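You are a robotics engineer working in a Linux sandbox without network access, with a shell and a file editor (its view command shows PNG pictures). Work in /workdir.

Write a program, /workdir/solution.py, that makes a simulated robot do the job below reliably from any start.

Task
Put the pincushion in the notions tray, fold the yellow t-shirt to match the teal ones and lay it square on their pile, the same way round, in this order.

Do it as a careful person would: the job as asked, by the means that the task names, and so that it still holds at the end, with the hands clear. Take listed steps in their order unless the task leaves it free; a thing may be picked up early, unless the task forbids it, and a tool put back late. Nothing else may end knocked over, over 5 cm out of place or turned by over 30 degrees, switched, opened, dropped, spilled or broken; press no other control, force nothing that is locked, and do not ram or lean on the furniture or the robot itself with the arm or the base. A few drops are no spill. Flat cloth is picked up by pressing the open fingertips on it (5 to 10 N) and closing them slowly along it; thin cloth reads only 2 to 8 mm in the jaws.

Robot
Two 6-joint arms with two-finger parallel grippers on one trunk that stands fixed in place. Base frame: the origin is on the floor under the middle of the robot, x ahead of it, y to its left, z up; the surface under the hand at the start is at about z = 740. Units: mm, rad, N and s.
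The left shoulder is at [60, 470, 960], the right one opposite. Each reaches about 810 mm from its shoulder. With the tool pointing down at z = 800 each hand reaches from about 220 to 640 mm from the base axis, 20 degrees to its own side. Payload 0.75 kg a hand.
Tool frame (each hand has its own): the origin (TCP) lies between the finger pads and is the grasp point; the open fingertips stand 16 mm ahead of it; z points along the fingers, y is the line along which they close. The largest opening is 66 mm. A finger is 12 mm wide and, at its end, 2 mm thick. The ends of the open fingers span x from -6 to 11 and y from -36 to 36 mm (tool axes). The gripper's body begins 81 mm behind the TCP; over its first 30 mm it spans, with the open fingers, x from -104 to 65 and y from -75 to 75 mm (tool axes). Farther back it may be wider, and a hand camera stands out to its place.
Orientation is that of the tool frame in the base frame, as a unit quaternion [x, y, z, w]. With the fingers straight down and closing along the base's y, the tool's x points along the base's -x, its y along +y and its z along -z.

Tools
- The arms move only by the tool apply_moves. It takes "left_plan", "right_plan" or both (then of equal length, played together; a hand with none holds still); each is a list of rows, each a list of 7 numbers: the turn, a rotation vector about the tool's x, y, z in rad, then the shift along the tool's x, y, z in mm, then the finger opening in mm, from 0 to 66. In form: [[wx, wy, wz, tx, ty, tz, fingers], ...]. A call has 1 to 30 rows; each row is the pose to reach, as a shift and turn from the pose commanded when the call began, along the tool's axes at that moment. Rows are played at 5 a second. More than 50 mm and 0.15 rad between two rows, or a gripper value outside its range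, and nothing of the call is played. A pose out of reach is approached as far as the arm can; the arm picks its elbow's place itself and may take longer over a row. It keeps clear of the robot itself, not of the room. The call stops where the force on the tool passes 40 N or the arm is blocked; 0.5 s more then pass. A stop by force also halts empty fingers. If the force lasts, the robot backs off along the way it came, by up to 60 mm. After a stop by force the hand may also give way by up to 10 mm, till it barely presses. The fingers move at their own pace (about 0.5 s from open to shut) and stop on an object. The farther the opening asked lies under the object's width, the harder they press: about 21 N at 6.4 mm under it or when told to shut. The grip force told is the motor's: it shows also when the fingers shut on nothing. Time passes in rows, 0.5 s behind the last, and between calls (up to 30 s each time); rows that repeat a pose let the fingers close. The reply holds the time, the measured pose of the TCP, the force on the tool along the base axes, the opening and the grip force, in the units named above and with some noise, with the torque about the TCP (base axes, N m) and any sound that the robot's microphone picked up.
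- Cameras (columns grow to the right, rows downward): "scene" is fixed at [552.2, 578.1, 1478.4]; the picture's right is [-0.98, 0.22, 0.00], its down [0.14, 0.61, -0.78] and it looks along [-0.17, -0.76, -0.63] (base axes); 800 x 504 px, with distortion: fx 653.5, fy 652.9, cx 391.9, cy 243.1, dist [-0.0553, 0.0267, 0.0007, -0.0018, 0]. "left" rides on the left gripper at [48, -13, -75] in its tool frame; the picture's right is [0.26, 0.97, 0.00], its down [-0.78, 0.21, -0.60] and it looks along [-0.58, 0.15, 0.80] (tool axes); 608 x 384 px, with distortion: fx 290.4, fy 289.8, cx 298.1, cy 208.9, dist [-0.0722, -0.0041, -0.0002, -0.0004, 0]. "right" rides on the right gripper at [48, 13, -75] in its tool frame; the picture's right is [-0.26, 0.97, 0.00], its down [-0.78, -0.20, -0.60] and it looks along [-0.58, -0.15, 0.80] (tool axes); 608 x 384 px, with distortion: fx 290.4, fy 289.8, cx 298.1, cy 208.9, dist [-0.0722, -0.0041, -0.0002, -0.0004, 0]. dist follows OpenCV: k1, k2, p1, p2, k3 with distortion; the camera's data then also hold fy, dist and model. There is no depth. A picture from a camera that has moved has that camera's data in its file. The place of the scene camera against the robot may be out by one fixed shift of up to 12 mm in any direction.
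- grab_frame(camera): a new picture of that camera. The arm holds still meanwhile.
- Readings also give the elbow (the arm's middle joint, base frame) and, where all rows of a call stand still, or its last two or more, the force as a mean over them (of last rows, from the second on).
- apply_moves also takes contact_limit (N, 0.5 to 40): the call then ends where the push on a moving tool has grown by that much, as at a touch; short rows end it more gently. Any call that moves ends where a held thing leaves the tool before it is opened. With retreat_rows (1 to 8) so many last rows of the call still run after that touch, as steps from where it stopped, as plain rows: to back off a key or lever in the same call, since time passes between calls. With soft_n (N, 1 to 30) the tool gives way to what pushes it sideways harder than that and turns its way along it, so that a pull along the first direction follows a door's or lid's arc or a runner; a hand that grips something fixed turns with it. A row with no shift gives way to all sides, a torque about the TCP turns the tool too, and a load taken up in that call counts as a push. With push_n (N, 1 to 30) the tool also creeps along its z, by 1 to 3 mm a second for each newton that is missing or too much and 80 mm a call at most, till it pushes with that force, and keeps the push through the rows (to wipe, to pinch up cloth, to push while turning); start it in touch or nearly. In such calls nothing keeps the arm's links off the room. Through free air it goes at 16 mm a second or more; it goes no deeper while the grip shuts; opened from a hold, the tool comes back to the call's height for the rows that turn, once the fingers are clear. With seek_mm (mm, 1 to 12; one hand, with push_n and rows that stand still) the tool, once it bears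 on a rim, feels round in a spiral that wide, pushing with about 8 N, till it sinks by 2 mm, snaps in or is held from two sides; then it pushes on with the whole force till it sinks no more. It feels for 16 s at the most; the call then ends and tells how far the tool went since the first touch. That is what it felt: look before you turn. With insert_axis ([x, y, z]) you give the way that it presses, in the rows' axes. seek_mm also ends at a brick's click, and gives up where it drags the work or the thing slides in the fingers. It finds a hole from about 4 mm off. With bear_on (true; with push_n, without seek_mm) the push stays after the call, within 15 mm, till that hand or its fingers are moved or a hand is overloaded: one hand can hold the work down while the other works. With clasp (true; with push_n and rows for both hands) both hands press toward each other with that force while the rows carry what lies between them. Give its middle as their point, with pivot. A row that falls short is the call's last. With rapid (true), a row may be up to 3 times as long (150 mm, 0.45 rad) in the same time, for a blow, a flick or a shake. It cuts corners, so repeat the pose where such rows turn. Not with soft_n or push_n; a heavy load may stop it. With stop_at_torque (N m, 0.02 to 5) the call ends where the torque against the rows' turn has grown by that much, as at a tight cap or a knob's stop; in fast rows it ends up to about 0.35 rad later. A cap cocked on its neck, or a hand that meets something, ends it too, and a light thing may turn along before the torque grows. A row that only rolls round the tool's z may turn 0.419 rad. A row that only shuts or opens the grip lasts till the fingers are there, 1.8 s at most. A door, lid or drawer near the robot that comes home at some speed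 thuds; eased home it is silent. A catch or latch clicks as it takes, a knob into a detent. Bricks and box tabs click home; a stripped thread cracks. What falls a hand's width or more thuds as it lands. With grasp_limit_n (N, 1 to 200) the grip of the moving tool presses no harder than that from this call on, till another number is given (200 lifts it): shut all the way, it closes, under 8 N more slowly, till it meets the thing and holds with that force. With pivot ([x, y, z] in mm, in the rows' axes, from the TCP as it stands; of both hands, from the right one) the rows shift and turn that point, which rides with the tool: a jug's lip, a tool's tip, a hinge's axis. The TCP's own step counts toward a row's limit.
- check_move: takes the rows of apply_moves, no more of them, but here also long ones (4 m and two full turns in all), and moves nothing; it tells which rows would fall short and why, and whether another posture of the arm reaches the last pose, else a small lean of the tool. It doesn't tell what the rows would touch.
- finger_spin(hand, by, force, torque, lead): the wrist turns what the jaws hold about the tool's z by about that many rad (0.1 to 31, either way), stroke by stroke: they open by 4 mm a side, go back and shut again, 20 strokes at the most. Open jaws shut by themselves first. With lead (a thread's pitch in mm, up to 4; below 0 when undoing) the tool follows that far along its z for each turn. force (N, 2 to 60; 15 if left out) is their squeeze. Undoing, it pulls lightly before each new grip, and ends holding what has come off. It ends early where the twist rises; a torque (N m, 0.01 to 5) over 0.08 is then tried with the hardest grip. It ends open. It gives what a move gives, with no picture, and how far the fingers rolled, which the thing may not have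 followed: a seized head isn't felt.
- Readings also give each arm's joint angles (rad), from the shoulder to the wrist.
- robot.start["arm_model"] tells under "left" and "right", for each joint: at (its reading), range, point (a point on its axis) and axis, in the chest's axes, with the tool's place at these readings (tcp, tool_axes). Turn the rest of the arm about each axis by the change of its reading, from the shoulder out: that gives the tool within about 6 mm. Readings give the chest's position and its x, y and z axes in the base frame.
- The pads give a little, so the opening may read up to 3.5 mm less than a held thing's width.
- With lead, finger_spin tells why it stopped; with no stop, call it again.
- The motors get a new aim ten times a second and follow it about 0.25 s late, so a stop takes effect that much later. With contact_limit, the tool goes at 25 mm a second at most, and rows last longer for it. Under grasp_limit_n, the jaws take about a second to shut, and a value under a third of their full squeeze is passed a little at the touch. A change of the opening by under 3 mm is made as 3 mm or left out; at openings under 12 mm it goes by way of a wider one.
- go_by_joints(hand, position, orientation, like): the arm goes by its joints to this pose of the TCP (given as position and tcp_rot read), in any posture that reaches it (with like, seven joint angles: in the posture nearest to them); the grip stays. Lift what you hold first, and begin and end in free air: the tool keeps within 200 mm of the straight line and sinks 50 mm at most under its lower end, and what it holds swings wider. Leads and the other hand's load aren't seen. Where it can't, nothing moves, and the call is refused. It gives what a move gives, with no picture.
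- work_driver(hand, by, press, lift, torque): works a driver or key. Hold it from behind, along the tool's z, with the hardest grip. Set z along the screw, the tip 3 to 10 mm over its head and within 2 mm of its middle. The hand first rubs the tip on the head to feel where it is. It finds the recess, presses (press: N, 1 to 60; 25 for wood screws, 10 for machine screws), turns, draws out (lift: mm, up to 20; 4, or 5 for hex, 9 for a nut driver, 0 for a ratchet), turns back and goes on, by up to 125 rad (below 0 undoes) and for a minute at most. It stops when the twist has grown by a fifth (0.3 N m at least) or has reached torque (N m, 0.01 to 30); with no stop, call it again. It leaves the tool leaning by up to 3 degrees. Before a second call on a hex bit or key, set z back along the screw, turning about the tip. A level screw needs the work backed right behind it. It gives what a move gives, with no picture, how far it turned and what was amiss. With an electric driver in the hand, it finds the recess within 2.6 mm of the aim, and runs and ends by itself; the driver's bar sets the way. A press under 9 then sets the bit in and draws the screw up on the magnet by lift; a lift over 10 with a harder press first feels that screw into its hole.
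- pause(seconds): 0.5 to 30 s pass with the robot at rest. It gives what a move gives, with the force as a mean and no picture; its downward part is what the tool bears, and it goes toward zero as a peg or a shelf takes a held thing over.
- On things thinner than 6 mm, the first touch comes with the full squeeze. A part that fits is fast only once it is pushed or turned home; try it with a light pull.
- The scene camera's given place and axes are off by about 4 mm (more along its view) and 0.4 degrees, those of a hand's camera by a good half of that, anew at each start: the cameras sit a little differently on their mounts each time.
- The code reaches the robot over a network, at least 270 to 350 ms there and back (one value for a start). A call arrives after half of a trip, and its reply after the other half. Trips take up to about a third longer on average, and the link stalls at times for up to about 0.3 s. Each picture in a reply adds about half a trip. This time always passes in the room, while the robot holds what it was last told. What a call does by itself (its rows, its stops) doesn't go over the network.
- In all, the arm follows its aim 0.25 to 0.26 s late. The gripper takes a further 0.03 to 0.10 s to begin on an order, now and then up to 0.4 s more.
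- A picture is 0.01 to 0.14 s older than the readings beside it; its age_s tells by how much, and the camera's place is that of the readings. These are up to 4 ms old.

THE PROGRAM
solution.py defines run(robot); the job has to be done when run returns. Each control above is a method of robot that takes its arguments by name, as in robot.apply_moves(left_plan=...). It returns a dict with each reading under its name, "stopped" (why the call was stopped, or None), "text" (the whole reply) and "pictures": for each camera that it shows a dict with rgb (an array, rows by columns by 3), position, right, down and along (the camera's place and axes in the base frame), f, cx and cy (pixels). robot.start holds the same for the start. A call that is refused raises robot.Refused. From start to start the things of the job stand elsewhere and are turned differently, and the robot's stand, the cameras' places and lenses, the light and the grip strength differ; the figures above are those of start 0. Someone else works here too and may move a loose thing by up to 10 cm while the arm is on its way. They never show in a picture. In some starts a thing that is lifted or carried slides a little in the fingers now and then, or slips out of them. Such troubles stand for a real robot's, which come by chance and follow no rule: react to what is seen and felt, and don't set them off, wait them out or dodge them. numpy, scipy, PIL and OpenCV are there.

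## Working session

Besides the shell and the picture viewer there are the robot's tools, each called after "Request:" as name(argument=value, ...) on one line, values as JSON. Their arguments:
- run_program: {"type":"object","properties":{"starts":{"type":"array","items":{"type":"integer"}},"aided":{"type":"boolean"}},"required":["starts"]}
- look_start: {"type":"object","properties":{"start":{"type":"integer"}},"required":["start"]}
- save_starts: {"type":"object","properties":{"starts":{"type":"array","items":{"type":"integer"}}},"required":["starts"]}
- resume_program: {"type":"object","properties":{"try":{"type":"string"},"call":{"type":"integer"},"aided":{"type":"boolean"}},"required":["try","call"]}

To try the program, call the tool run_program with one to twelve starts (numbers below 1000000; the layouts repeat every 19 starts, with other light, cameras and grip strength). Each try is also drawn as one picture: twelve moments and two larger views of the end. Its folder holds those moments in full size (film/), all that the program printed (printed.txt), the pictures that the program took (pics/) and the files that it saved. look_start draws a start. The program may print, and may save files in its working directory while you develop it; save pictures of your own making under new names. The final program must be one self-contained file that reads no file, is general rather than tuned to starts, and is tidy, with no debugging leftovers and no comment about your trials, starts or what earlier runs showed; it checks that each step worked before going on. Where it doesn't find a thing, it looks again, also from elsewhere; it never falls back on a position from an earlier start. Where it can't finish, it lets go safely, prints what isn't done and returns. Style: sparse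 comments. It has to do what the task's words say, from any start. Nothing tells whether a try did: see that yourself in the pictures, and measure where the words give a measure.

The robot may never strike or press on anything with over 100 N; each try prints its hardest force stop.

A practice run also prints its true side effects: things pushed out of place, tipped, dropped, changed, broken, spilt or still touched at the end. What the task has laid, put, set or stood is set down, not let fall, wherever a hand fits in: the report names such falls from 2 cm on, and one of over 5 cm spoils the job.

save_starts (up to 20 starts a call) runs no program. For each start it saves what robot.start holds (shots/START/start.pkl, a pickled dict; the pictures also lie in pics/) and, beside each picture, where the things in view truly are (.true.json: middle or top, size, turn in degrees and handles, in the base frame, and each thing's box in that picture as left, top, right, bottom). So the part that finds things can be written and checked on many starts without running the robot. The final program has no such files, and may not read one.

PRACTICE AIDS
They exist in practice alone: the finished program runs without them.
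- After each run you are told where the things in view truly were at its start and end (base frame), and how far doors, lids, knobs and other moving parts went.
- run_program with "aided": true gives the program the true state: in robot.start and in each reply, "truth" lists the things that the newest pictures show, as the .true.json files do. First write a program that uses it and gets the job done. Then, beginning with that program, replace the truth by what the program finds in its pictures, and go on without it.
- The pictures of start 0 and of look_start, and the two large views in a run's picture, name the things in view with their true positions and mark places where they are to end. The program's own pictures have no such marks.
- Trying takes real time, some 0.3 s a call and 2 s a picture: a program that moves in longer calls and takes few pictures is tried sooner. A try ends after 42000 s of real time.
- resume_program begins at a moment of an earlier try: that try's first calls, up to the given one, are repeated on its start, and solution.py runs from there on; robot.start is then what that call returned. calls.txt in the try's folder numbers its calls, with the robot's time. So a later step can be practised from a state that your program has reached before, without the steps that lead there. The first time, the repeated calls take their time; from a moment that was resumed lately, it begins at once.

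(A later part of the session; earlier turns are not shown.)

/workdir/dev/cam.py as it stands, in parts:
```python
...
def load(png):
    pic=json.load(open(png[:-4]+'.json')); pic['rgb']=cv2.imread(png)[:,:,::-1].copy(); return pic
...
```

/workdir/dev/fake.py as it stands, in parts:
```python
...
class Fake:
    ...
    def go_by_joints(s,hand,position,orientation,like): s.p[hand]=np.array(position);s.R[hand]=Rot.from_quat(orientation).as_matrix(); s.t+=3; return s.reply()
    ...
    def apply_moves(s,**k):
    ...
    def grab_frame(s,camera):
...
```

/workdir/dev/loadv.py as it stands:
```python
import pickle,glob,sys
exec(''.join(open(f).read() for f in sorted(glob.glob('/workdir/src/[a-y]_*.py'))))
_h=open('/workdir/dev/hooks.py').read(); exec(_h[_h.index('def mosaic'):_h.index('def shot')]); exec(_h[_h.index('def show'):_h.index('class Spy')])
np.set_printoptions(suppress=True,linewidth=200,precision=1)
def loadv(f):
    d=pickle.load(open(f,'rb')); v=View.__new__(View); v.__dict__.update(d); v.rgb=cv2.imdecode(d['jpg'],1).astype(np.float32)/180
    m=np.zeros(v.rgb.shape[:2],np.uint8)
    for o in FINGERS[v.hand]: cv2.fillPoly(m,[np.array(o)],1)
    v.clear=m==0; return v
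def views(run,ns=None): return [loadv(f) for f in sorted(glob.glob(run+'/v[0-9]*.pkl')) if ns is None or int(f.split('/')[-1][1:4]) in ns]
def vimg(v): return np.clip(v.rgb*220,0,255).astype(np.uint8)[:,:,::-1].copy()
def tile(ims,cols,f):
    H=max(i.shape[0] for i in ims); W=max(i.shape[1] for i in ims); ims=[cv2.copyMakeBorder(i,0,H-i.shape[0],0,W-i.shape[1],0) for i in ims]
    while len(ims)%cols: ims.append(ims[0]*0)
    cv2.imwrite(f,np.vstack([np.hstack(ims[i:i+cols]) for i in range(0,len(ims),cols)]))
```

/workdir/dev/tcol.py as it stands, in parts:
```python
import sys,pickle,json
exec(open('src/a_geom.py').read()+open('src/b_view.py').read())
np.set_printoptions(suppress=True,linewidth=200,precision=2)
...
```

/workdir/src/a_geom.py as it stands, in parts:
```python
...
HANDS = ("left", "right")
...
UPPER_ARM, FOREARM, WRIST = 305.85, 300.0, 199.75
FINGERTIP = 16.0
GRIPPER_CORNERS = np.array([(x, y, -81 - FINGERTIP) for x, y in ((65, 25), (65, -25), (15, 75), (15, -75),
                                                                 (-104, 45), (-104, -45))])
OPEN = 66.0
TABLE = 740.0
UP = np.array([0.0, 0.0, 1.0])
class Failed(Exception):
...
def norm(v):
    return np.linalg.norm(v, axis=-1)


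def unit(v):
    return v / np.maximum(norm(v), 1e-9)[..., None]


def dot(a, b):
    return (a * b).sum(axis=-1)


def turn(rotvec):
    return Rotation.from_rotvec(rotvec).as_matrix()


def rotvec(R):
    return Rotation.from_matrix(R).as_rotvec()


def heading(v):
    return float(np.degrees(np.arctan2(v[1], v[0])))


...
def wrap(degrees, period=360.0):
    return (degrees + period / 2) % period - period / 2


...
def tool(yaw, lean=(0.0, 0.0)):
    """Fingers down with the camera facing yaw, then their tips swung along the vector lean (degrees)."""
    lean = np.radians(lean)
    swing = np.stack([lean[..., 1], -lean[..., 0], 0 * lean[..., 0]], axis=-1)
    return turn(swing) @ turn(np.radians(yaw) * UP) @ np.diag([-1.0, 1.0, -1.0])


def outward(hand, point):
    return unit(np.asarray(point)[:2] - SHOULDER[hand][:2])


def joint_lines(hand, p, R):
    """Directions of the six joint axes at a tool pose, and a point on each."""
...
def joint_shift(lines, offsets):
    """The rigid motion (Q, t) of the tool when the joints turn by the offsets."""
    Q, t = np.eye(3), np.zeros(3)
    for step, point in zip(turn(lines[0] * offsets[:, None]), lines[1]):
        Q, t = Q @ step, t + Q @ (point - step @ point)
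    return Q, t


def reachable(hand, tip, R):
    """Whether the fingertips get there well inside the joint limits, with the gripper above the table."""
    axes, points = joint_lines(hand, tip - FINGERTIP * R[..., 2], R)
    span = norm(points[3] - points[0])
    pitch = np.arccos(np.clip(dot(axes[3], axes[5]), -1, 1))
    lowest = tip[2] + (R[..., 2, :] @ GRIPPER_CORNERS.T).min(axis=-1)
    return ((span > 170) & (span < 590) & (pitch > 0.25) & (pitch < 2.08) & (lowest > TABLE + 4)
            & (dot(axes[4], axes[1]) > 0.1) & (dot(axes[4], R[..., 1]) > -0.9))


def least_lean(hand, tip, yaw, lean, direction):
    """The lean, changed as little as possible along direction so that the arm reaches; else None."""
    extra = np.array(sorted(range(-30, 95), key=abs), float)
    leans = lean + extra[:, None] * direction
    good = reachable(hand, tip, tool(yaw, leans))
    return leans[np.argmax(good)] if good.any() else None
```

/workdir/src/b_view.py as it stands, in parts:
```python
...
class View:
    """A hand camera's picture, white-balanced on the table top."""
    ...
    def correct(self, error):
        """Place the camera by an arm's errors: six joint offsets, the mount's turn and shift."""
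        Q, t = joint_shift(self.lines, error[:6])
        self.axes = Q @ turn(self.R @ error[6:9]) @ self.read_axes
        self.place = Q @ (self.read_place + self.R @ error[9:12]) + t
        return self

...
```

```bash
cd /workdir; grep -h "stopped" runs/007_start*/log.txt | cut -c1-420 | head -30; echo; tail -62 runs/007_start8/log.txt | cut -c1-330
```

```text
  c10 t=23.1 w=14 | l [565, 307, 1043, -26, 17, 12, 66] err [0. 0. 0.] F [ 3 -4  6] op 65.5 | r [619, -211, 957, 15, 23, -5, 66] err [0. 0. 0.] F [8 6 2] op 65.9 stopped in row 22 (left hand): the force on the tool passed its limit at 45 N (the readings are from after the stop); the commanded pose is now the measured one
  c11 t=24.5 w=15 | l [564, 305, 1044, -21, 13, 13, 66] err [0. 0. 0.] F [ 4 -4  6] op 65.9 | r [609, -215, 955, 14, 24, -7, 66] err [0. 0. 0.] F [-11  -7  -3] op 65.9 stopped in row 1 (left hand): the force on the tool passed its limit at 40 N (the readings are from after the stop); the commanded pose is now the measured one
  c23 t=44.3 w=27 | l [629, 259, 1014, 23, 22, -4, 66] err [0. 0. 0.] F [11 -7  5] op 65.9 | r [607, -275, 944, 29, 13, -10, 66] err [0. 0. 0.] F [14  6  1] op 65.9 stopped in row 8 (left hand): the force on the tool passed its limit at 46 N (the readings are from after the stop); the commanded pose is now the measured one
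  c83 t=164.2 w=103 | l [482, 307, 1003, 65, -14, 16, 66] err [0. 0. 0.] F [ 2 -2  4] op 65.9 | r [339, -305, 904, -32, 19, -7, 66] err [0. 0. 0.] F [1 1 1] op 65.9 stopped in row 12 (left hand): the force on the tool passed its limit at 40 N (the readings are from after the stop); the commanded pose is now the measured one
  c85 t=167.0 w=105 | l [490, 276, 977, 71, -15, 14, 66] err [0. 0. 0.] F [-12   7  -4] op 65.9 | r [362, -297, 923, -23, 19, -8, 66] err [0. 0. 0.] F [5 5 0] op 65.9 stopped in row 3 (left hand): the arm was blocked (hand on something outside); the commanded pose is now the measured one
  c89 t=175.3 w=110 | l [595, 292, 1101, 74, 27, 10, 66] err [0. 0. 0.] F [ 2 -2  4] op 65.9 | r [380, -300, 917, -24, 13, 3, 66] err [0. 0. 0.] F [ 6  4 -1] op 65.9 stopped in row 4 (left hand): the force on the tool passed its limit at 52 N (the readings are from after the stop); the commanded pose is now the measured one
  c115 t=228.8 w=146 | l [434, 301, 1031, 0, -17, -15, 66] err [0. 0. 0.] F [-6  0  5] op 65.9 | r [664, -318, 917, -39, 21, -13, 66] err [0. 0. 0.] F [15  5  1] op 65.9 stopped in row 9 (left hand): the force on the tool passed its limit at 58 N (the readings are from after the stop); the commanded pose is now the measured one
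  c122 t=242.0 w=155 | l [608, 264, 1072, 0, 28, -3, 66] err [0. 0. 0.] F [-2  0  2] op 65.9 | r [347, -169, 979, 37, -1, -18, 66] err [0. 0. 0.] F [7 7 1] op 65.9 stopped in row 7 (left hand): the force on the tool passed its limit at 57 N (the readings are from after the stop); the commanded pose is now the measured one
  c123 t=243.9 w=156 | l [609, 262, 1074, 1, 27, -5, 66] err [0. 0. 0.] F [ 3 -3  4] op 65.9 | r [346, -169, 979, 37, -1, -18, 66] err [0. 0. 0.] F [-2 -3 -1] op 65.9 stopped in row 5 (left hand): the force on the tool passed its limit at 43 N (the readings are from after the stop); the commanded pose is now the measured one
  c124 t=245.7 w=158 | l [613, 261, 1077, 2, 30, -5, 66] err [0. 0. 0.] F [-9  2 -3] op 65.9 | r [348, -170, 979, 37, -1, -18, 66] err [0. 0. 0.] F [-1 -2 -1] op 65.9 stopped in row 5 (left hand): the force on the tool passed its limit at 71 N (the readings are from after the stop); the commanded pose is now the measured one
stops so far: 10, the hardest at 71 N ['stopped', 'text', 't', 'left_position', 'left_tcp_rot', 'left_ft_force', 'left_torque', 'left_opening', 'left_grasp_force', 'left_joint angles', 'left_elbow', 'left hand out of reach, approached as far as the arm can', 'right_position', 'right_tcp_rot', 'right_ft_force', 'right_torque', 'right_opening', 'right_grasp_force', 'right_joint angles', 'right_elbow', "left joints allo
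  c6 t=12.8 w=8 | l [487, 305, 960, 30, -3, -6, 66] err [0. 0. 0.] F [-4  1 -1] op 66.0 | r [574, -235, 963, -19, 18, 8, 66] err [0. 0. 0.] F [-9 -4 -2] op 66.0 stopped in row 12 (left hand): the force on the tool passed its limit at 48 N (the readings are from after the stop); the commanded pose is now the measured one
  c7 t=14.2 w=9 | l [482, 298, 968, 33, -7, -9, 66] err [0. 0. 0.] F [-7  0  0] op 66.0 | r [573, -234, 963, -19, 18, 8, 66] err [0. 0. 0.] F [-1 -1  0] op 66.0 stopped in row 2 (left hand): the force on the tool passed its limit at 62 N (the readings are from after the stop); the commanded pose is now the measured one
  c10 t=19.6 w=13 | l [492, 302, 960, 37, -4, -4, 66] err [0. 0. 0.] F [-24   3   3] op 66.0 | r [534, -236, 956, -17, 13, 7, 66] err [0. 0. 0.] F [-7 -4 -2] op 66.0 stopped in row 3 (left hand): the force on the tool passed its limit at 68 N (the readings are from after the stop); the commanded pose is now the measured one
  c11 t=21.4 w=14 | l [487, 312, 963, 40, -12, -1, 66] err [0. 0. 0.] F [-4  1 -2] op 66.0 | r [538, -239, 954, -17, 14, 6, 66] err [0. 0. 0.] F [-3 -1 -1] op 66.0 stopped in row 2 (left hand): the force on the tool passed its limit at 40 N (the readings are from after the stop); the commanded pose is now the measured one
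  c12 t=24.1 w=16 | l [533, 328, 935, 32, -3, -2, 66] err [0. 0. 0.] F [-11   3   0] op 66.0 | r [538, -242, 960, -17, 14, 6, 66] err [0. 0. 0.] F [3 2 0] op 66.0 stopped in row 9 (left hand): the force on the tool passed its limit at 63 N (the readings are from after the stop); the commanded pose is now the measured one
  c13 t=25.8 w=17 | l [537, 316, 945, 44, -1, -2, 66] err [0. 0. 0.] F [-7  0  2] op 66.0 | r [503, -225, 936, -26, 2, -2, 66] err [0. 0. 0.] F [10  5  1] op 66.0 stopped in row 5 (left hand): the force on the tool passed its limit at 41 N (the readings are from after the stop); the commanded pose is now the measured one
  c16 t=29.8 w=20 | l [543, 314, 941, 39, 2, -4, 66] err [0. 0. 0.] F [3 0 0] op 66.0 | r [476, -233, 977, -30, 7, 4, 66] err [0. 0. 0.] F [-5 -4 -3] op 66.0 stopped in row 4 (left hand): the force on the tool passed its limit at 43 N (the readings are from after the stop); the commanded pose is now the measured one
  c49 t=94.2 w=61 | l [573, 217, 982, 1, 10, -29, 66] err [0. 0. 0.] F [-11  -1   7] op 66.0 | r [425, -283, 1077, 26, -6, -9, 66] err [0. 0. 0.] F [9 4 4] op 66.0 stopped in row 10 (left hand): the force on the tool passed its limit at 45 N (the readings are from after the stop); the commanded pose is now the measured one
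  c50 t=95.9 w=63 | l [570, 220, 975, 0, 8, -26, 66] err [0. 0. 0.] F [ 1 -1  1] op 66.0 | r [424, -282, 1072, 26, -7, -9, 66] err [0. 0. 0.] F [2 2 2] op 66.0 stopped in row 4 (left hand): the arm was blocked (hand on something outside); the commanded pose is now the measured one
stops so far: 9, the hardest at 68 N ['stopped', 'text', 't', 'left_position', 'left_tcp_rot', 'left_ft_force', 'left_torque', 'left_opening', 'left_grasp_force', 'left_joint angles', 'left_elbow', 'left hand out of reach, approached as far as the arm can', 'right_position', 'right_tcp_rot', 'right_ft_force', 'right_torque', 'right_opening', 'right_grasp_force', 'right_joint angles', 'right_elbow', "left joints allow
  c150 t=308.1 w=199 | l [395, 60, 1043, 0, 6, -7, 66] err [0. 0. 0.] F [ 8 -9  3] op 66.0 | r [394, -63, 1042, 1, 6, 7, 66] err [0. 0. 0.] F [8 9 4] op 66.0 stopped in row 7 (right hand): the force on the tool passed its limit at 68 N (the readings are from after the stop) (hand on the other arm); the commanded pose is now the measured one
stopped in row 7 (right hand): the force on the tool passed its limit at 68 N (the readings are from after the stop) (hand on the other arm); the commanded pose is now the measured one
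  c138 t=283.1 w=175 | l [482, 329, 992, 33, 3, -6, 66] err [0. 0. 0.] F [-7  2 -1] op 66.0 | r [434, -158, 1022, -51, -4, 24, 66] err [0. 0. 0.] F [7 5 2] op 66.0 stopped in row 5 (left hand): the force on the tool passed its limit at 59 N (the readings are from after the stop); the commanded pose is now the measured one
  c142 t=290.2 w=179 | l [485, 324, 987, 35, 3, -4, 66] err [0. 0. 0.] F [ 4 -3  2] op 66.0 | r [396, -177, 1033, -50, 0, 25, 66] err [0. 0. 0.] F [-6 -4 -4] op 66.0 stopped in row 3 (left hand): the force on the tool passed its limit at 61 N (the readings are from after the stop); the commanded pose is now the measured one
stops so far: 2, the hardest at 61 N ['stopped', 'text', 't', 'left_position', 'left_tcp_rot', 'left_ft_force', 'left_torque', 'left_opening', 'left_grasp_force', 'left_joint angles', 'left_elbow', 'left hand out of reach, approached as far as the arm can', 'right_position', 'right_tcp_rot', 'right_ft_force', 'right_torque', 'right_opening', 'right_grasp_force', 'right_joint angles', 'right_elbow', "left joints allow
chest axes: [[1.0, 0.0, 0.0], [0.0, 1.0, 0.0], [0.0, 0.0, 1.0]] ['stopped', 'text', 't', 'left_position', 'left_tcp_rot', 'left_ft_force', 'left_torque', 'left_opening', 'left_grasp_force', 'left_joint angles', 'left_elbow', 'left hand out of reach, approached as far as the arm can', 'right_position', 'right_tcp_rot', 'right_ft_force', 'right_torque', 'right_opening', 'right_grasp_force', 'right_joint angles', 'right
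  c150 t=317.1 w=199 | l [397, 60, 1040, 0, 6, -7, 66] err [0. 0. 0.] F [  8 -10   5] op 66.0 | r [396, -59, 1042, 1, 6, 7, 66] err [0. 0. 0.] F [9 9 5] op 66.0 stopped in row 7 (right hand): the force on the tool passed its limit at 65 N (the readings are from after the stop) (hand on the other arm); the commanded pose is now the measured one
stopped in row 7 (right hand): the force on the tool passed its limit at 65 N (the readings are from after the stop) (hand on the other arm); the commanded pose is now the measured one

left_torque: [-0.07, 0.02, -0.05]
left_opening: 66.0
left_grasp_force: 0.1
left_joint angles: [0.688, 0.452, 0.0, 0.991, -0.215, 2.0, 0.223]
left_elbow: [201.9, 353.0, 1204.1]
right_position: [334.2, -308.3, 965.8]
right_tcp_rot: [0.451, 0.891, -0.038, 0.044]
right_ft_force: [5.1, 2.7, 0.1]
right_torque: [0.1, -0.01, 0.08]
right_opening: 66.0
right_grasp_force: 0.1
right_joint angles: [0.604, -0.068, 0.0, 1.976, -0.119, 1.26, 1.578]
right_elbow: [92.1, -448.0, 1263.0]
left joints allow a turn about the tool's z of: [3.142, -2.793]
right joints allow a turn about the tool's z of: [1.396, -4.538]
chest position: [0.1, -0.0, 959.9]
chest axes: [[1.0, 0.0, 0.0], [0.0, 1.0, 0.0], [0.0, 0.0, 1.0]]
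t: 312.2
left_position: [459.0, 227.5, 1137.3]
left_tcp_rot: [0.174, 0.985, 0.005, -0.01]
left_ft_force: [-7.3, 3.8, -4.8]
left_torque: [0.02, -0.02, 0.08]
left_opening: 66.0
left_grasp_force: 0.0
left_joint angles: [0.548, 0.618, 0.0, 0.361, -0.003, 2.185, 0.195]
left_elbow: [250.0, 354.2, 1170.0]
left hand out of reach, approached as far as the arm can: row 5 (row 5: joint 5 at its end (1 is at the shoulder); short by 22.0 mm and 0.0 rad)
right_position: [271.4, -299.7, 1136.7]
right_tcp_rot: [-0.17, 0.985, -0.007, -0.014]
right_ft_force: [0.7, -0.2, -3.8]
right_torque: [0.07, -0.08, -0.12]
right_opening: 66.0
right_grasp_force: 0.0
right_joint angles: [0.677, -0.241, 0.0, 1.574, 0.002, 1.84, 0.333]
right_elbow: [49.0, -478.9, 1266.0]
left joints allow a turn about the tool's z of: [3.142, -2.793]
chest position: [0.1, -0.0, 959.9]
chest axes: [[1.0, 0.0, 0.0], [0.0, 1.0, 0.0], [0.0, 0.0, 1.0]] ['stopped', 'text', 't', 'left_position', 'left_tcp_rot', 'left_ft_force', 'left_torque', 'left_opening', 'left_grasp_force', 'left_joint angles', 'left_elbow', 'left hand out of reach, approached as far as the arm can', 'right_position', 'right_tcp_rot', 'right_ft_
  c150 t=317.1 w=199 | l [397, 60, 1040, 0, 6, -7, 66] err [0. 0. 0.] F [  8 -10   5] op 66.0 | r [396, -59, 1042, 1, 6, 7, 66] err [0. 0. 0.] F [9 9 5] op 66.0 stopped in row 7 (right hand): the force on the tool passed its limit at 65 N (the readings are from after the stop) (hand on the other arm); the commanded pose is now t
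t: 317.1
left_position: [394.9, 62.3, 1055.9]
left_tcp_rot: [0.003, 0.996, -0.064, 0.054]
left_ft_force: [7.9, -9.7, 5.1]
left_torque: [0.05, -0.03, 0.09]
left_opening: 66.0
left_grasp_force: 0.0
left_joint angles: [0.883, 0.52, 0.0, 0.843, 0.0, 1.611, 0.876]
left_elbow: [186.9, 315.0, 1190.9]
right_position: [394.2, -61.0, 1057.4]
right_tcp_rot: [-0.006, 0.996, 0.064, 0.056]
right_ft_force: [8.9, 9.2, 5.4]
right_torque: [-0.02, 0.02, -0.12]
right_opening: 66.0
right_grasp_force: 0.0
right_joint angles: [0.888, 0.522, 0.0, 0.834, -0.007, 1.616, 0.874]
right_elbow: [186.9, -314.2, 1189.9]
left joints allow a turn about the tool's z of: [3.84, -2.094]
right joints allow a turn about the tool's z of: [2.094, -3.84]
chest position: [0.1, -0.0, 959.9]
chest axes: [[1.0, 0.0, 0.0], [0.0, 1.0, 0.0], [0.0, 0.0, 1.0]]
stops so far: 1, the hardest at 65 N
stopped in row 7 (right hand): the force on the tool passed its limit at 65 N (the readings are from after the stop) (hand on the other arm); the commanded pose is now the measured one
```

View /workdir/runs/007_start1/film.png

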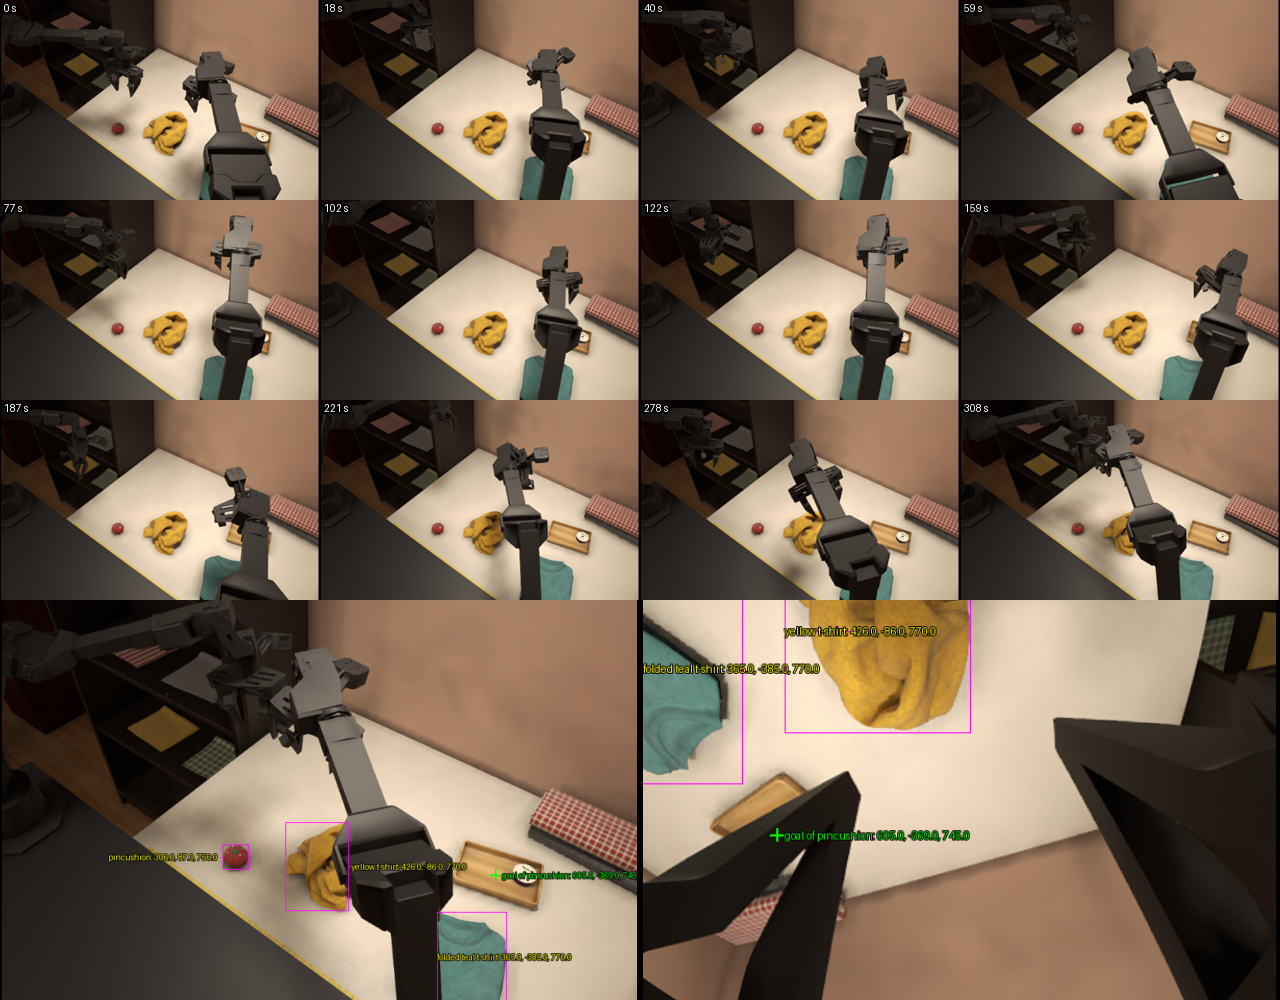

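```bash
cd /workdir; cat > tmp/z.py <<'E'
exec(open('/workdir/dev/loadv.py').read())
ims=[]
for r in ('006_start1','006_start0','006_start8'):
    for v in views('runs/'+r,(1,2,10,11)): ims.append(cv2.resize(vimg(v),None,fx=.8,fy=.8))
tile(ims,4,'tmp/a.png')
E
python3 tmp/z.py
```

```text
(no output)
```

View /workdir/tmp/a.png

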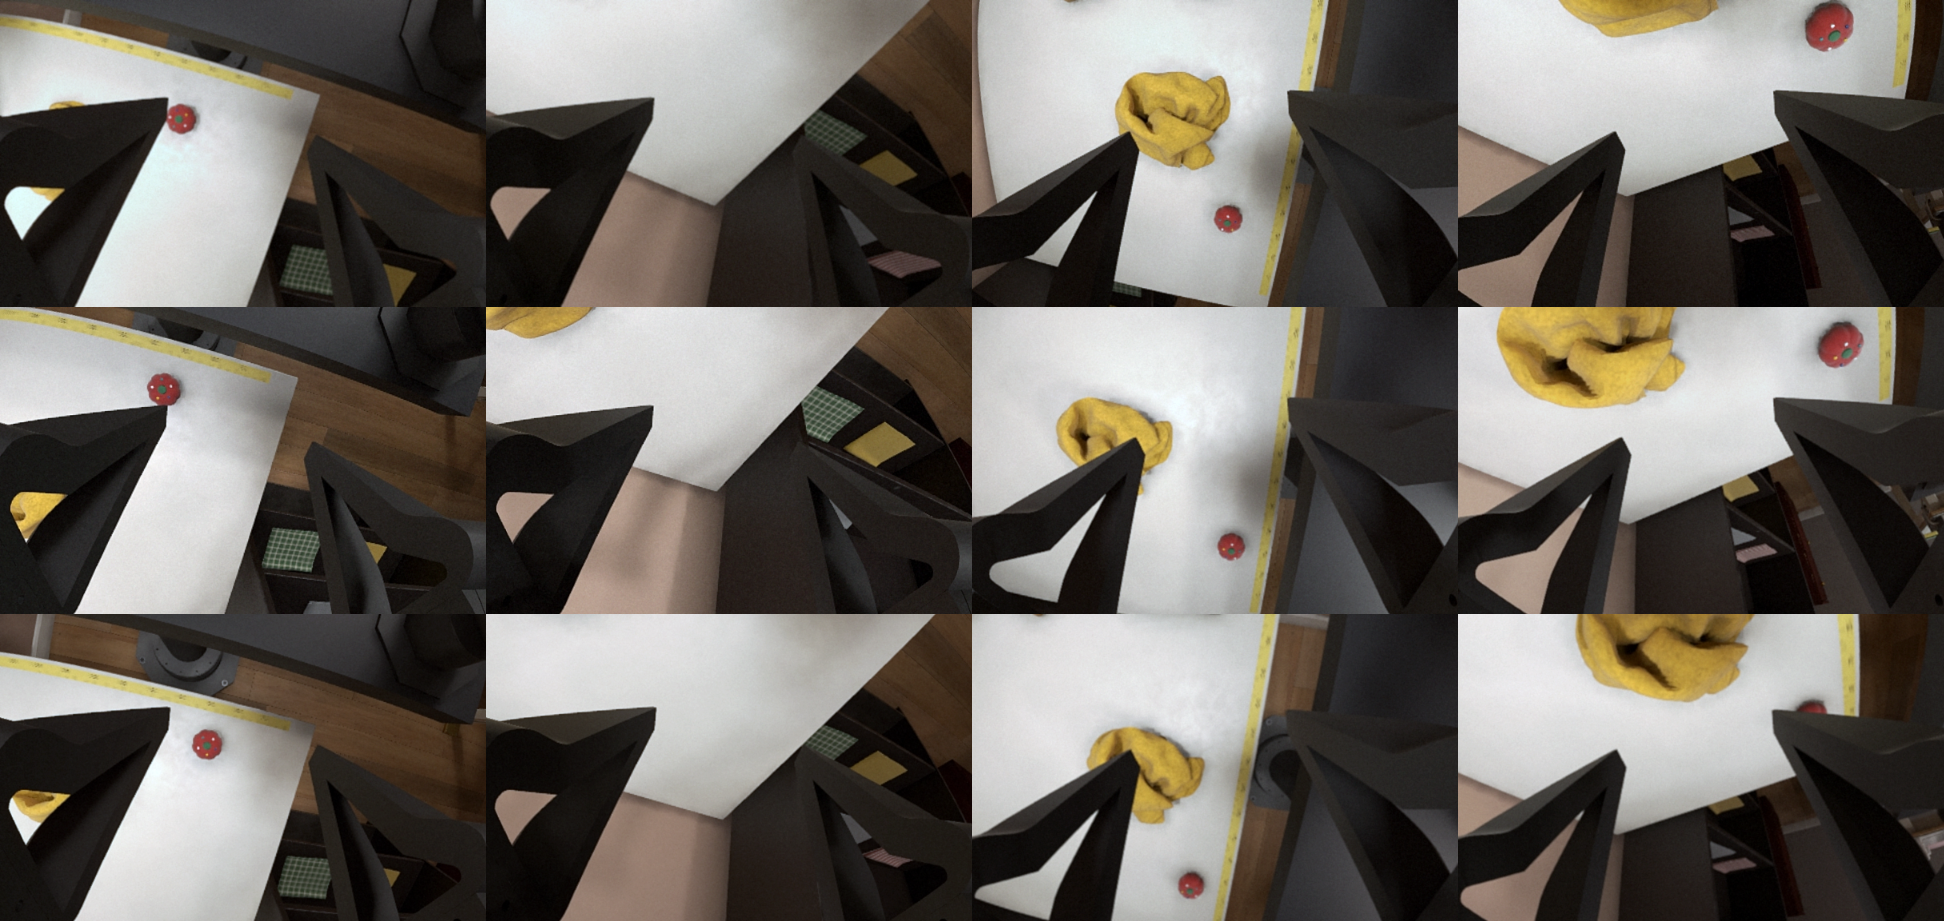

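```bash
cd /workdir; cat > dev/servo.py <<'E'
exec(open('/workdir/dev/loadv.py').read())
def jac(h,p,R):
    a,pt=joint_lines(h,p,R); return np.vstack([np.cross(a,p-pt).T,a.T])
def dq(h,A,B):
    p=(A[0]+B[0])/2; R=turn(rotvec(B[1]@A[1].T)/2)@A[1]
    return np.linalg.solve(jac(h,p,R),np.r_[B[0]-A[0],rotvec(B[1]@A[1].T)])
if __name__=='__main__':
  W=np.full((4*220,6*320,3),255,np.uint8)
  for i,(s,h) in enumerate(((8,'left'),(8,'right'),(14,'right'),(0,'right'))):
    D=pickle.load(open(f'runs/007_start{s}/servo.pkl','rb')); X=[];Y=[];S=[];P=[]
    for d in D:
        if d['last']['stopped']: continue
        rows=[d['before'][h]]+d['rows'][h]; tot=sum(dq(h,a,b) for a,b in zip(rows,rows[1:]))
        X.append(np.degrees(tot)); Y.append(np.degrees(dq(h,d['rows'][h][-1],d['after'][h]))); S.append(d['step'])
        if 'paused' in d: P.append(np.r_[Y[-1],np.degrees(dq(h,d['after'][h],d['paused'][h]))])
    X=np.array(X);Y=np.array(Y)
    for j in range(6):
        cx,cy=j*320+160,i*220+110; cv2.line(W,(cx-150,cy),(cx+150,cy),(200,200,200)); cv2.line(W,(cx,cy-100),(cx,cy+100),(200,200,200))
        for k in (-1,1): cv2.line(W,(cx-150,cy+k*60),(cx+150,cy+k*60),(235,235,235))
        for x,y,st in zip(X[:,j],Y[:,j],S): cv2.circle(W,(int(cx+np.arcsinh(x*2)*30),int(cy-y*60)),2,{10:(255,0,0),25:(0,150,0),45:(0,0,255)}[st],-1)
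    if i==1: np.set_printoptions(precision=2); print(np.array(P))
  cv2.imwrite('tmp/a.png',W)
E
python3 dev/servo.py
```

```text
[[ 0.2   2.04 -0.    0.07  0.11  0.28 -0.01 -0.22  0.09 -0.05  0.02 -0.02]
 [ 0.11  0.12  2.    0.44 -0.26  0.59 -0.03  0.14 -0.31  0.02  0.02 -0.18]
 [ 0.09  2.75 -0.9  -0.02  1.14 -0.19 -0.   -0.04  0.01  0.    0.03 -0.01]
 [-0.18  1.94  0.04  0.56  0.19 -0.48  0.01 -0.07  0.08 -0.   -0.01  0.02]
 [ 0.13  0.48  1.25 -0.05 -0.01 -0.57 -0.05  0.05 -0.16  0.11  0.03 -0.05]
 [ 0.38  0.44  0.75 -0.22  0.04  0.58 -0.06  0.01 -0.04  0.08 -0.09 -0.08]
 [ 0.05  1.89  0.66 -0.2  -0.19  0.68  0.   -0.09  0.1   0.31  0.02 -0.27]
 [ 0.17  1.42  1.1  -0.18 -0.25  0.56  0.04  0.04 -0.29  0.01  0.26 -0.11]
 [-0.16  0.25  0.1  -0.34  0.06  0.57  0.07  0.02  0.09 -0.13 -0.01 -0.01]
 [-0.26  0.19  0.88  0.51  0.09 -0.71  0.06  0.08 -0.13 -0.11  0.03  0.06]
 [-0.19  0.95 -0.35  0.35  0.46  0.4   0.04  0.13  0.13 -0.22 -0.1  -0.07]
 [-0.17  1.92 -0.08  0.44  0.54 -0.29  0.03 -0.16  0.21 -0.12 -0.1   0.07]
 [-0.04  1.29  0.16  0.12  0.12 -0.33 -0.   -0.07  0.11 -0.12 -0.1   0.16]]
```

View /workdir/tmp/a.png

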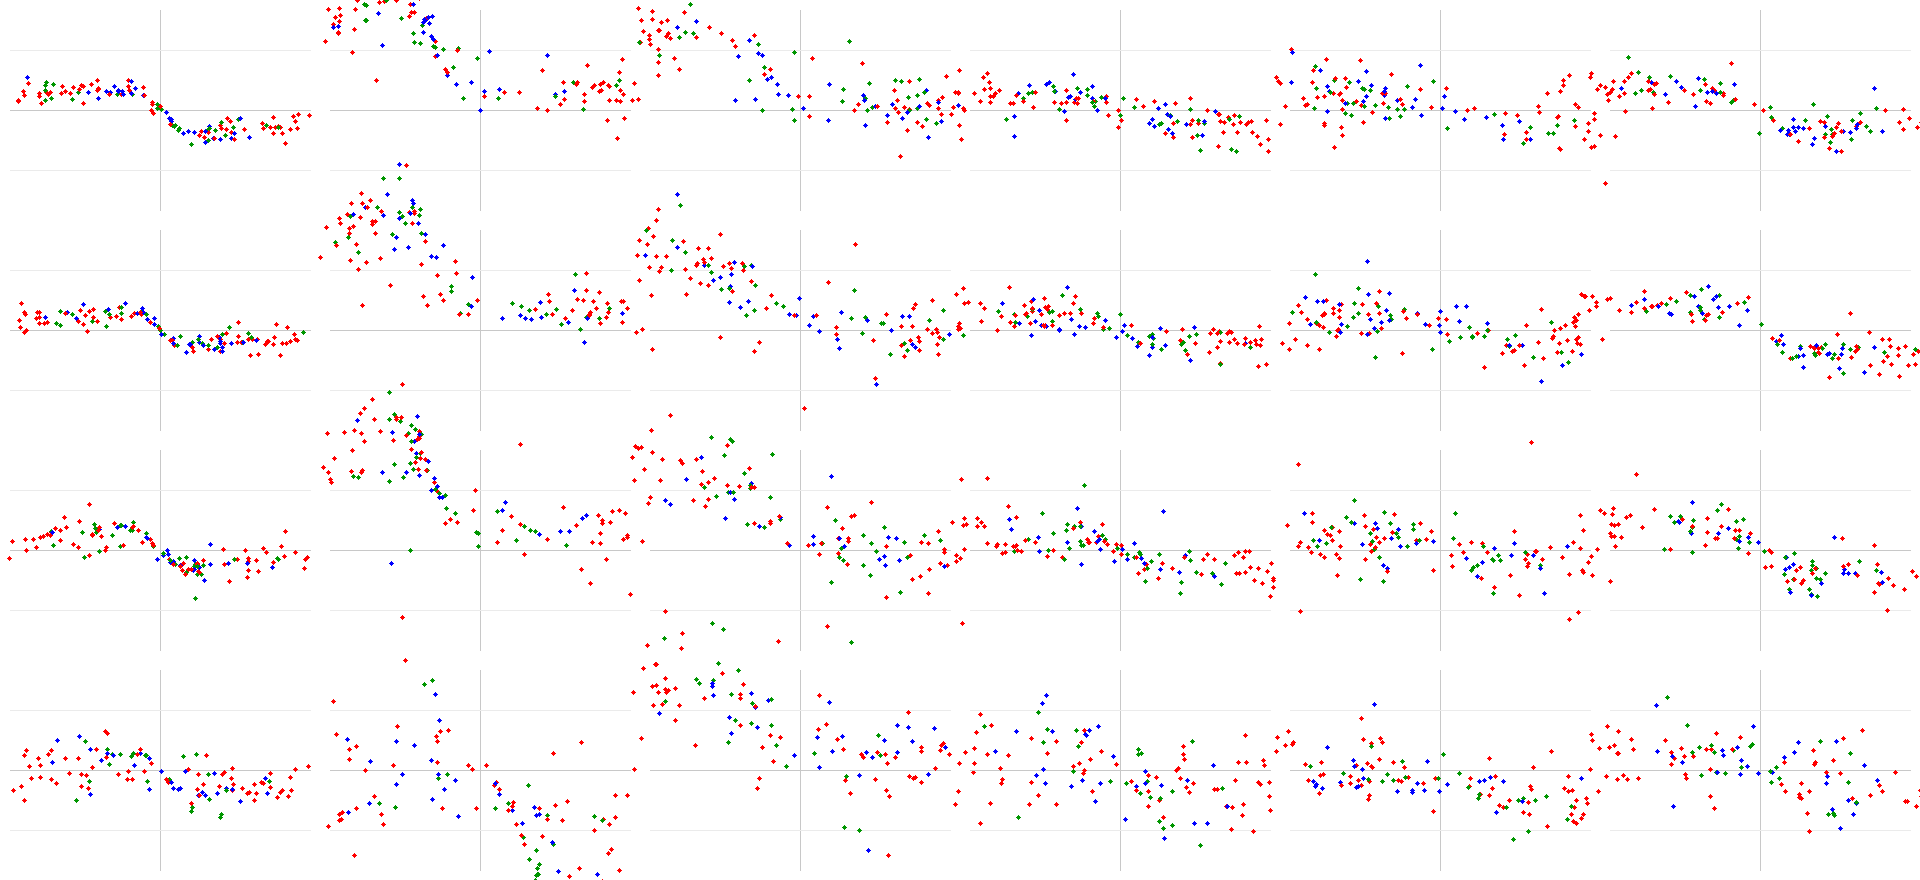

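```bash
cd /workdir; cat > dev/servo2.py <<'E'
exec(open('/workdir/dev/servo.py').read().split("if __name__")[0])
from scipy.optimize import least_squares
def prep(s,h):
    D=pickle.load(open(f'runs/007_start{s}/servo.pkl','rb')); out=[]; prev=None
    for d in D:
        if d['last']['stopped']: break
        rows=d['rows'][h]
        if prev is not None:
            e0=np.degrees(dq(h,prev,d['before'][h])); R=[prev]+rows; steps=np.degrees([dq(h,a,b) for a,b in zip(R,R[1:])])
            p,Rm=rows[-1]; ax,pt=joint_lines(h,p,Rm); com=pt[3]+50*Rm[:,2]
            lever=np.array([0,np.cross(com-pt[1],-UP)@ax[1],np.cross(com-pt[2],-UP)@ax[2],np.cross(300*Rm[:,2],-UP)@ax[3],np.cross(300*Rm[:,2],-UP)@ax[4],0])/300
            out.append((e0,steps,lever,np.degrees(dq(h,rows[-1],d['after'][h])),jac(h,p+16*Rm[:,2],Rm) if 0 else np.cross(ax,p+16*Rm[:,2]-pt).T))
        prev=rows[-1]
    return out
def pred(x,o):
    x=x.reshape(4,6); e,steps,lever=o[:3]; mid=x[0]+x[1]*lever; half=x[2]+x[3]*abs(lever)
    for s in steps: e=np.clip(e-s,mid-half,mid+half)
    return e
np.set_printoptions(precision=2)
S={(s,h):prep(s,h) for s in (8,14) for h in HANDS}
x0=np.r_[np.zeros(12),[.3]*6,[0,.3,.3,0,0,0]]
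def fit(O): return least_squares(lambda x:np.r_[np.concatenate([pred(x,o)-o[3] for o in O]),.3*(x-x0)],x0,loss='soft_l1',f_scale=.2).x
xa=fit(sum(S.values(),[])); print(xa.reshape(4,6))
for k,O in S.items():
    x=fit(O); print(k,len(O)); print(x.reshape(4,6)[:,:3].T.ravel())
    for name,y in (('none',None),('own',x),('all',xa)):
        r=np.array([o[4]@np.radians(o[3]-(pred(y,o) if y is not None else 0)) for o in O]); print('  ',name,np.sqrt((r**2).mean(0)),np.percentile(abs(r),95,axis=0))
E
python3 dev/servo2.py
```

```text
[[ 0.01 -0.27  0.28  0.01  0.02  0.01]
 [-0.    0.9   0.27  0.61  0.32 -0.  ]
 [ 0.25  0.02  0.66  0.15  0.15  0.37]
 [ 0.    0.47 -0.1   0.06  0.15  0.  ]]
(8, 'left') 129
[-0.01 -0.    0.32 -0.   -0.32  0.87  0.03  0.47  0.41  0.25  0.35  0.24]
   none [ 2.42  2.54 13.87] [ 4.94  4.19 22.25]
   own [0.73 0.85 1.09] [1.39 1.65 1.89]
   all [0.85 0.86 1.16] [1.6  1.64 1.95]
(8, 'right') 129
[ 0.01 -0.    0.22 -0.   -0.19  0.85  0.02  0.48 -0.18  0.69  0.59 -0.06]
   none [ 2.43  1.8  14.1 ] [ 4.58  3.33 23.22]
   own [0.65 0.93 1.3 ] [1.23 1.75 2.7 ]
   all [0.71 1.03 1.32] [1.31 1.96 2.57]
(14, 'left') 122
[ 0.03 -0.    0.22 -0.   -0.32  0.97  0.12  0.4   0.65 -0.22  0.22  0.36]
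   none [ 3.22  5.4  14.14] [ 5.22  4.89 23.93]
   own [1.59 4.96 1.36] [1.79 2.25 2.72]
   all [1.64 4.91 1.31] [2.17 2.61 2.52]
(14, 'right') 122
[ 0.01 -0.    0.24  0.   -0.09  0.77 -0.09  0.56 -0.29  0.91  0.47  0.12]
   none [ 2.93  2.19 14.75] [ 6.02  4.31 24.74]
   own [1.14 1.19 1.42] [2.01 2.24 2.53]
   all [1.14 1.18 1.28] [2.05 2.33 2.12]
```

```bash
cd /workdir; python3 - <<'E'
s=open('src/a_geom.py').read()
old=s[s.index('def reachable'):s.index('def least_lean')]
new='''def joint_steps(hand, start, end):
    """The joints' turns in degrees between two nearby tool poses."""
    axes, points = joint_lines(hand, *end)
    jacobian = np.vstack([np.cross(axes, end[0] - points).T, axes.T])
    return np.degrees(np.linalg.lstsq(jacobian, np.r_[end[0] - start[0], rotvec(end[1] @ start[1].T)], rcond=None)[0])


def joint_lag(hand, p, R, sense):
    """How far weight and friction leave the joints off their command, when they last moved in that sense."""
    axes, points = joint_lines(hand, p, R)
    load = dot(np.cross(UP, points[3] + 50 * R[:, 2] - points), axes) / 300
    sag = np.array([0, -0.27, 0.28, 0, 0, 0]) + np.array([0, 0.9, 0.27, 3.6, 1.9, 0]) * load
    friction = np.array([0.25, 0.47 * abs(load[1]), 0.58, 0.17, 0.2, 0.37])
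    return np.radians(sag - friction * sense)


def gripper_corners(tip, R):
    return tip + np.swapaxes(R @ GRIPPER_CORNERS.T, -1, -2)


def reachable(hand, tip, R):
    """Whether the fingertips get there well inside the joint limits, clear of table and base plate."""
    axes, points = joint_lines(hand, tip - FINGERTIP * R[..., 2], R)
    span = norm(points[3] - points[0])
    pitch = np.arccos(np.clip(dot(axes[3], axes[5]), -1, 1))
    corners = gripper_corners(tip, R)
    clear = (corners[..., 2] > TABLE + 4) & ((corners[..., 0] > 188) | (corners[..., 2] > 888))
    return ((span > 170) & (span < 590) & (pitch > 0.25) & (pitch < 2.08) & clear.all(axis=-1)
            & (dot(axes[4], axes[1]) > 0.1) & (dot(axes[4], R[..., 1]) > -0.9))


'''
s=s.replace(old,new); open('src/a_geom.py','w').write(s)
E
cat > src/c_rig.py <<'E'
# ---------------------------------------------------------------- arms

def way(tip=None, yaw=None, lean=None, opening=None, step=45.0):
    """A waypoint of the fingertips, with the mm a row toward it.

    What is left out stays, but a new place is taken upright."""
    if lean is None and tip is not None:
        lean = (0.0, 0.0)
    parts = zip((tip, yaw, lean, opening, step), (3, 1, 2, 1, 1))
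    return np.concatenate([np.full(n, np.nan if part is None else part, float) for part, n in parts])


def blend(a, b, n):
    return [{hand: a[hand] + (b[hand] - a[hand]) * k / n for hand in a} for k in range(1, n + 1)]


class Rig:
    """Moves the fingertips in true coordinates. An aim is tip (3), yaw, lean (2) and opening."""

    def __init__(self, robot):
        self.robot, self.last = robot, robot.start
        self.error = {hand: np.zeros(12) for hand in HANDS}
        self.shelf = np.array([400.0, 300.0])
        self.sent, self.aim, self.sense, self.unsure = {}, {}, {}, set()
        for hand in HANDS:
            self.adopt(hand, self.opening(hand))

    def reading(self, hand):
        return (np.array(self.last[hand + "_position"], float),
                Rotation.from_quat(self.last[hand + "_tcp_rot"]).as_matrix())

    def shifted(self, hand, p, R, offsets):
        Q, t = joint_shift(joint_lines(hand, p, R), offsets)
        return Q @ p + t, Q @ R

    def pose(self, hand):
        p, R = self.shifted(hand, *self.reading(hand), self.error[hand][:6])
        return p + FINGERTIP * R[:, 2], R

    def tip(self, hand):
        return self.pose(hand)[0]

    def opening(self, hand):
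        return self.last[hand + "_opening"]

    def adopt(self, hand, opening):
        """Take the measured pose as the commanded one, which it is only roughly."""
        self.sent[hand], self.sense[hand] = self.reading(hand), np.zeros(6)
        self.unsure.add(hand)
        tip, R = self.pose(hand)
        lean = np.degrees(np.arccos(np.clip(-R[2, 2], -1, 1))) * unit(R[:2, 2])
        upright = tool(0.0, lean) @ np.diag([-1.0, 1.0, -1.0])
        yaw, near = heading(-upright.T @ R[:, 0]), heading(outward(hand, tip))
        self.aim[hand] = way(tip, near + wrap(yaw - near), lean, min(opening, OPEN))[:7]

    def command(self, hand, aim):
        R = tool(aim[3], aim[4:6])
        return self.shifted(hand, aim[:3] - FINGERTIP * R[:, 2], R, -self.error[hand][:6])

    def into_shelf(self, aim):
        """How far the hand would stand in the shelves at the table's left side."""
        R = tool(aim[3], aim[4:6])
        wrist = aim[:3] - (WRIST + FINGERTIP) * R[:, 2]
        points = np.vstack([gripper_corners(aim[:3], R), aim[:3] + 20, wrist + 45])[:, :2] - self.shelf
        return np.minimum(points[:, 1], 2 * points[:, 0] + 40).max()

    def within_reach(self, hand, aim):
        """The aim, leaned as far as needed and, at the very limit, drawn a little toward the shoulder."""
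        out = outward(hand, aim)
        for short in range(0, 90, 5):
            tip = aim[:3] - short * np.append(out, 0)
            tip[0] += short * 2 * (aim[0] < 300)
            lean = least_lean(hand, tip, aim[3], aim[4:6], out)
            if lean is not None:
                found = np.r_[tip, aim[3], lean, aim[6]]
                found[1] -= max(self.into_shelf(found), 0)
                return found
        raise Failed(f"the {hand} hand can't reach {aim[:3].round()}")

    def rows_between(self, a, b, step):
        need = 1.0
        for hand in a:
            (p, R), (q, S) = self.command(hand, a[hand]), self.command(hand, b[hand])
            need = max(need, norm(q - p) / step, norm(rotvec(R.T @ S)) / 0.12)
        return int(np.ceil(need - 1e-6))

    def plan(self, ways):
        rows = [{hand: self.aim[hand] for hand in ways}]
        for k in range(max(map(len, ways.values()))):
            start = rows[-1]
            wanted = {hand: w[k] if k < len(w) else way() for hand, w in ways.items()}
            goal = {hand: self.within_reach(hand, np.where(np.isnan(w[:7]), start[hand], w[:7]))
                    for hand, w in wanted.items()}
            for row in blend(start, goal, self.rows_between(start, goal, min(w[7] for w in wanted.values()))):
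                row = {hand: self.within_reach(hand, aim) for hand, aim in row.items()}
                rows += blend(rows[-1], row, self.rows_between(rows[-1], row, 48))
        return rows[1:]

    def lead(self, hand, aim):
        """The command that makes the soft joints come to rest at the aim."""
        pose = self.command(hand, aim)
        steps = joint_steps(hand, self.command(hand, self.aim[hand]), pose)
        self.aim[hand], self.sense[hand] = aim, np.clip(self.sense[hand] + steps / 0.2, -1, 1)
        return self.shifted(hand, *pose, -joint_lag(hand, *pose, self.sense[hand]))

    def move(self, ways, **options):
        """Take each hand through its waypoints, both in step. Returns why it stopped, or None."""
        rows = self.plan(ways)
        while rows:
            origin, before = dict(self.sent), {hand: self.aim[hand][6] for hand in ways}
            played = [{hand: np.r_[np.zeros(6), before[hand]] for hand in ways}]
            while rows and len(played) < 29:
                row = {}
                for hand, aim in rows.pop(0).items():
                    (p, R), (q, S) = origin[hand], self.lead(hand, aim)
                    row[hand] = np.r_[rotvec(R.T @ S), R.T @ (q - p), np.clip(aim[6], 0, OPEN)]
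                    self.sent[hand] = q, S
                jumps = np.array([row[hand] - played[-1][hand] for hand in ways])
                parts = max(norm(jumps[:, :3]).max() / 0.145, norm(jumps[:, 3:6]).max() / 49.5)
                played += blend(played[-1], row, int(parts) + 1)
                if max(norm(row[hand][:3]) for hand in ways) > 2.6:
                    break
            plans = {hand + "_plan": [row[hand].tolist() for row in played[1:]] for hand in ways}
            self.last = self.robot.apply_moves(**plans, **options)
            stop = self.last["stopped"] or next((key for key in self.last if "approached" in key), None)
            if stop:
                for hand in ways:
                    kept = all(row[hand][6] == before[hand] for row in played)
                    self.adopt(hand, before[hand] if kept else self.opening(hand))
                return stop
        return None

    def settle(self, hand):
        """After a stop, go to the aim by the joints: that tells exactly what pose is commanded."""
        if hand in self.unsure:
            p, R = self.lead(hand, self.within_reach(hand, self.aim[hand]))
            self.last = self.robot.go_by_joints(hand=hand, position=p.tolist(),
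                                                orientation=Rotation.from_matrix(R).as_quat().tolist(),
                                                like=list(self.last[hand + "_joint angles"]))
            self.sent[hand] = p, R
            self.unsure.discard(hand)

    def view(self, hand):
        picture = self.robot.grab_frame(camera=hand)["pictures"][hand]
        return View(hand, picture, *self.reading(hand)).correct(self.error[hand])


E
cat > tmp/z.py <<'E'
exec(open('/workdir/dev/servo2.py').read().split("x0=")[0].replace("np.set_printoptions(precision=2)",""))
for s,h in ((8,'left'),(8,'right'),(14,'right')):
    D=pickle.load(open(f'runs/007_start{s}/servo.pkl','rb')); r=[]
    for a,d in zip(D,D[1:]):
        if d['last']['stopped']: break
        e=dq(h,a['rows'][h][-1],d['before'][h]); R=[a['rows'][h][-1]]+d['rows'][h]
        for A,B in zip(R,R[1:]): e=np.clip(e-np.radians(joint_steps(h,A,B)),joint_lag(h,*B,1),joint_lag(h,*B,-1))
        Q,t=joint_shift(joint_lines(h,*B),e); r.append(Q@B[0]+t-d['after'][h][0])
    print(np.sqrt(np.mean(np.square(r),0)),np.mean(r,0))
E
python3 tmp/z.py
```

```text
[0.9 0.9 1.3] [ 0.3 -0.1  0.2]
[0.7 1.  1.5] [ 0.1 -0.2 -0. ]
[1.2 1.2 1.6] [0.2 0.1 0.4]
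```

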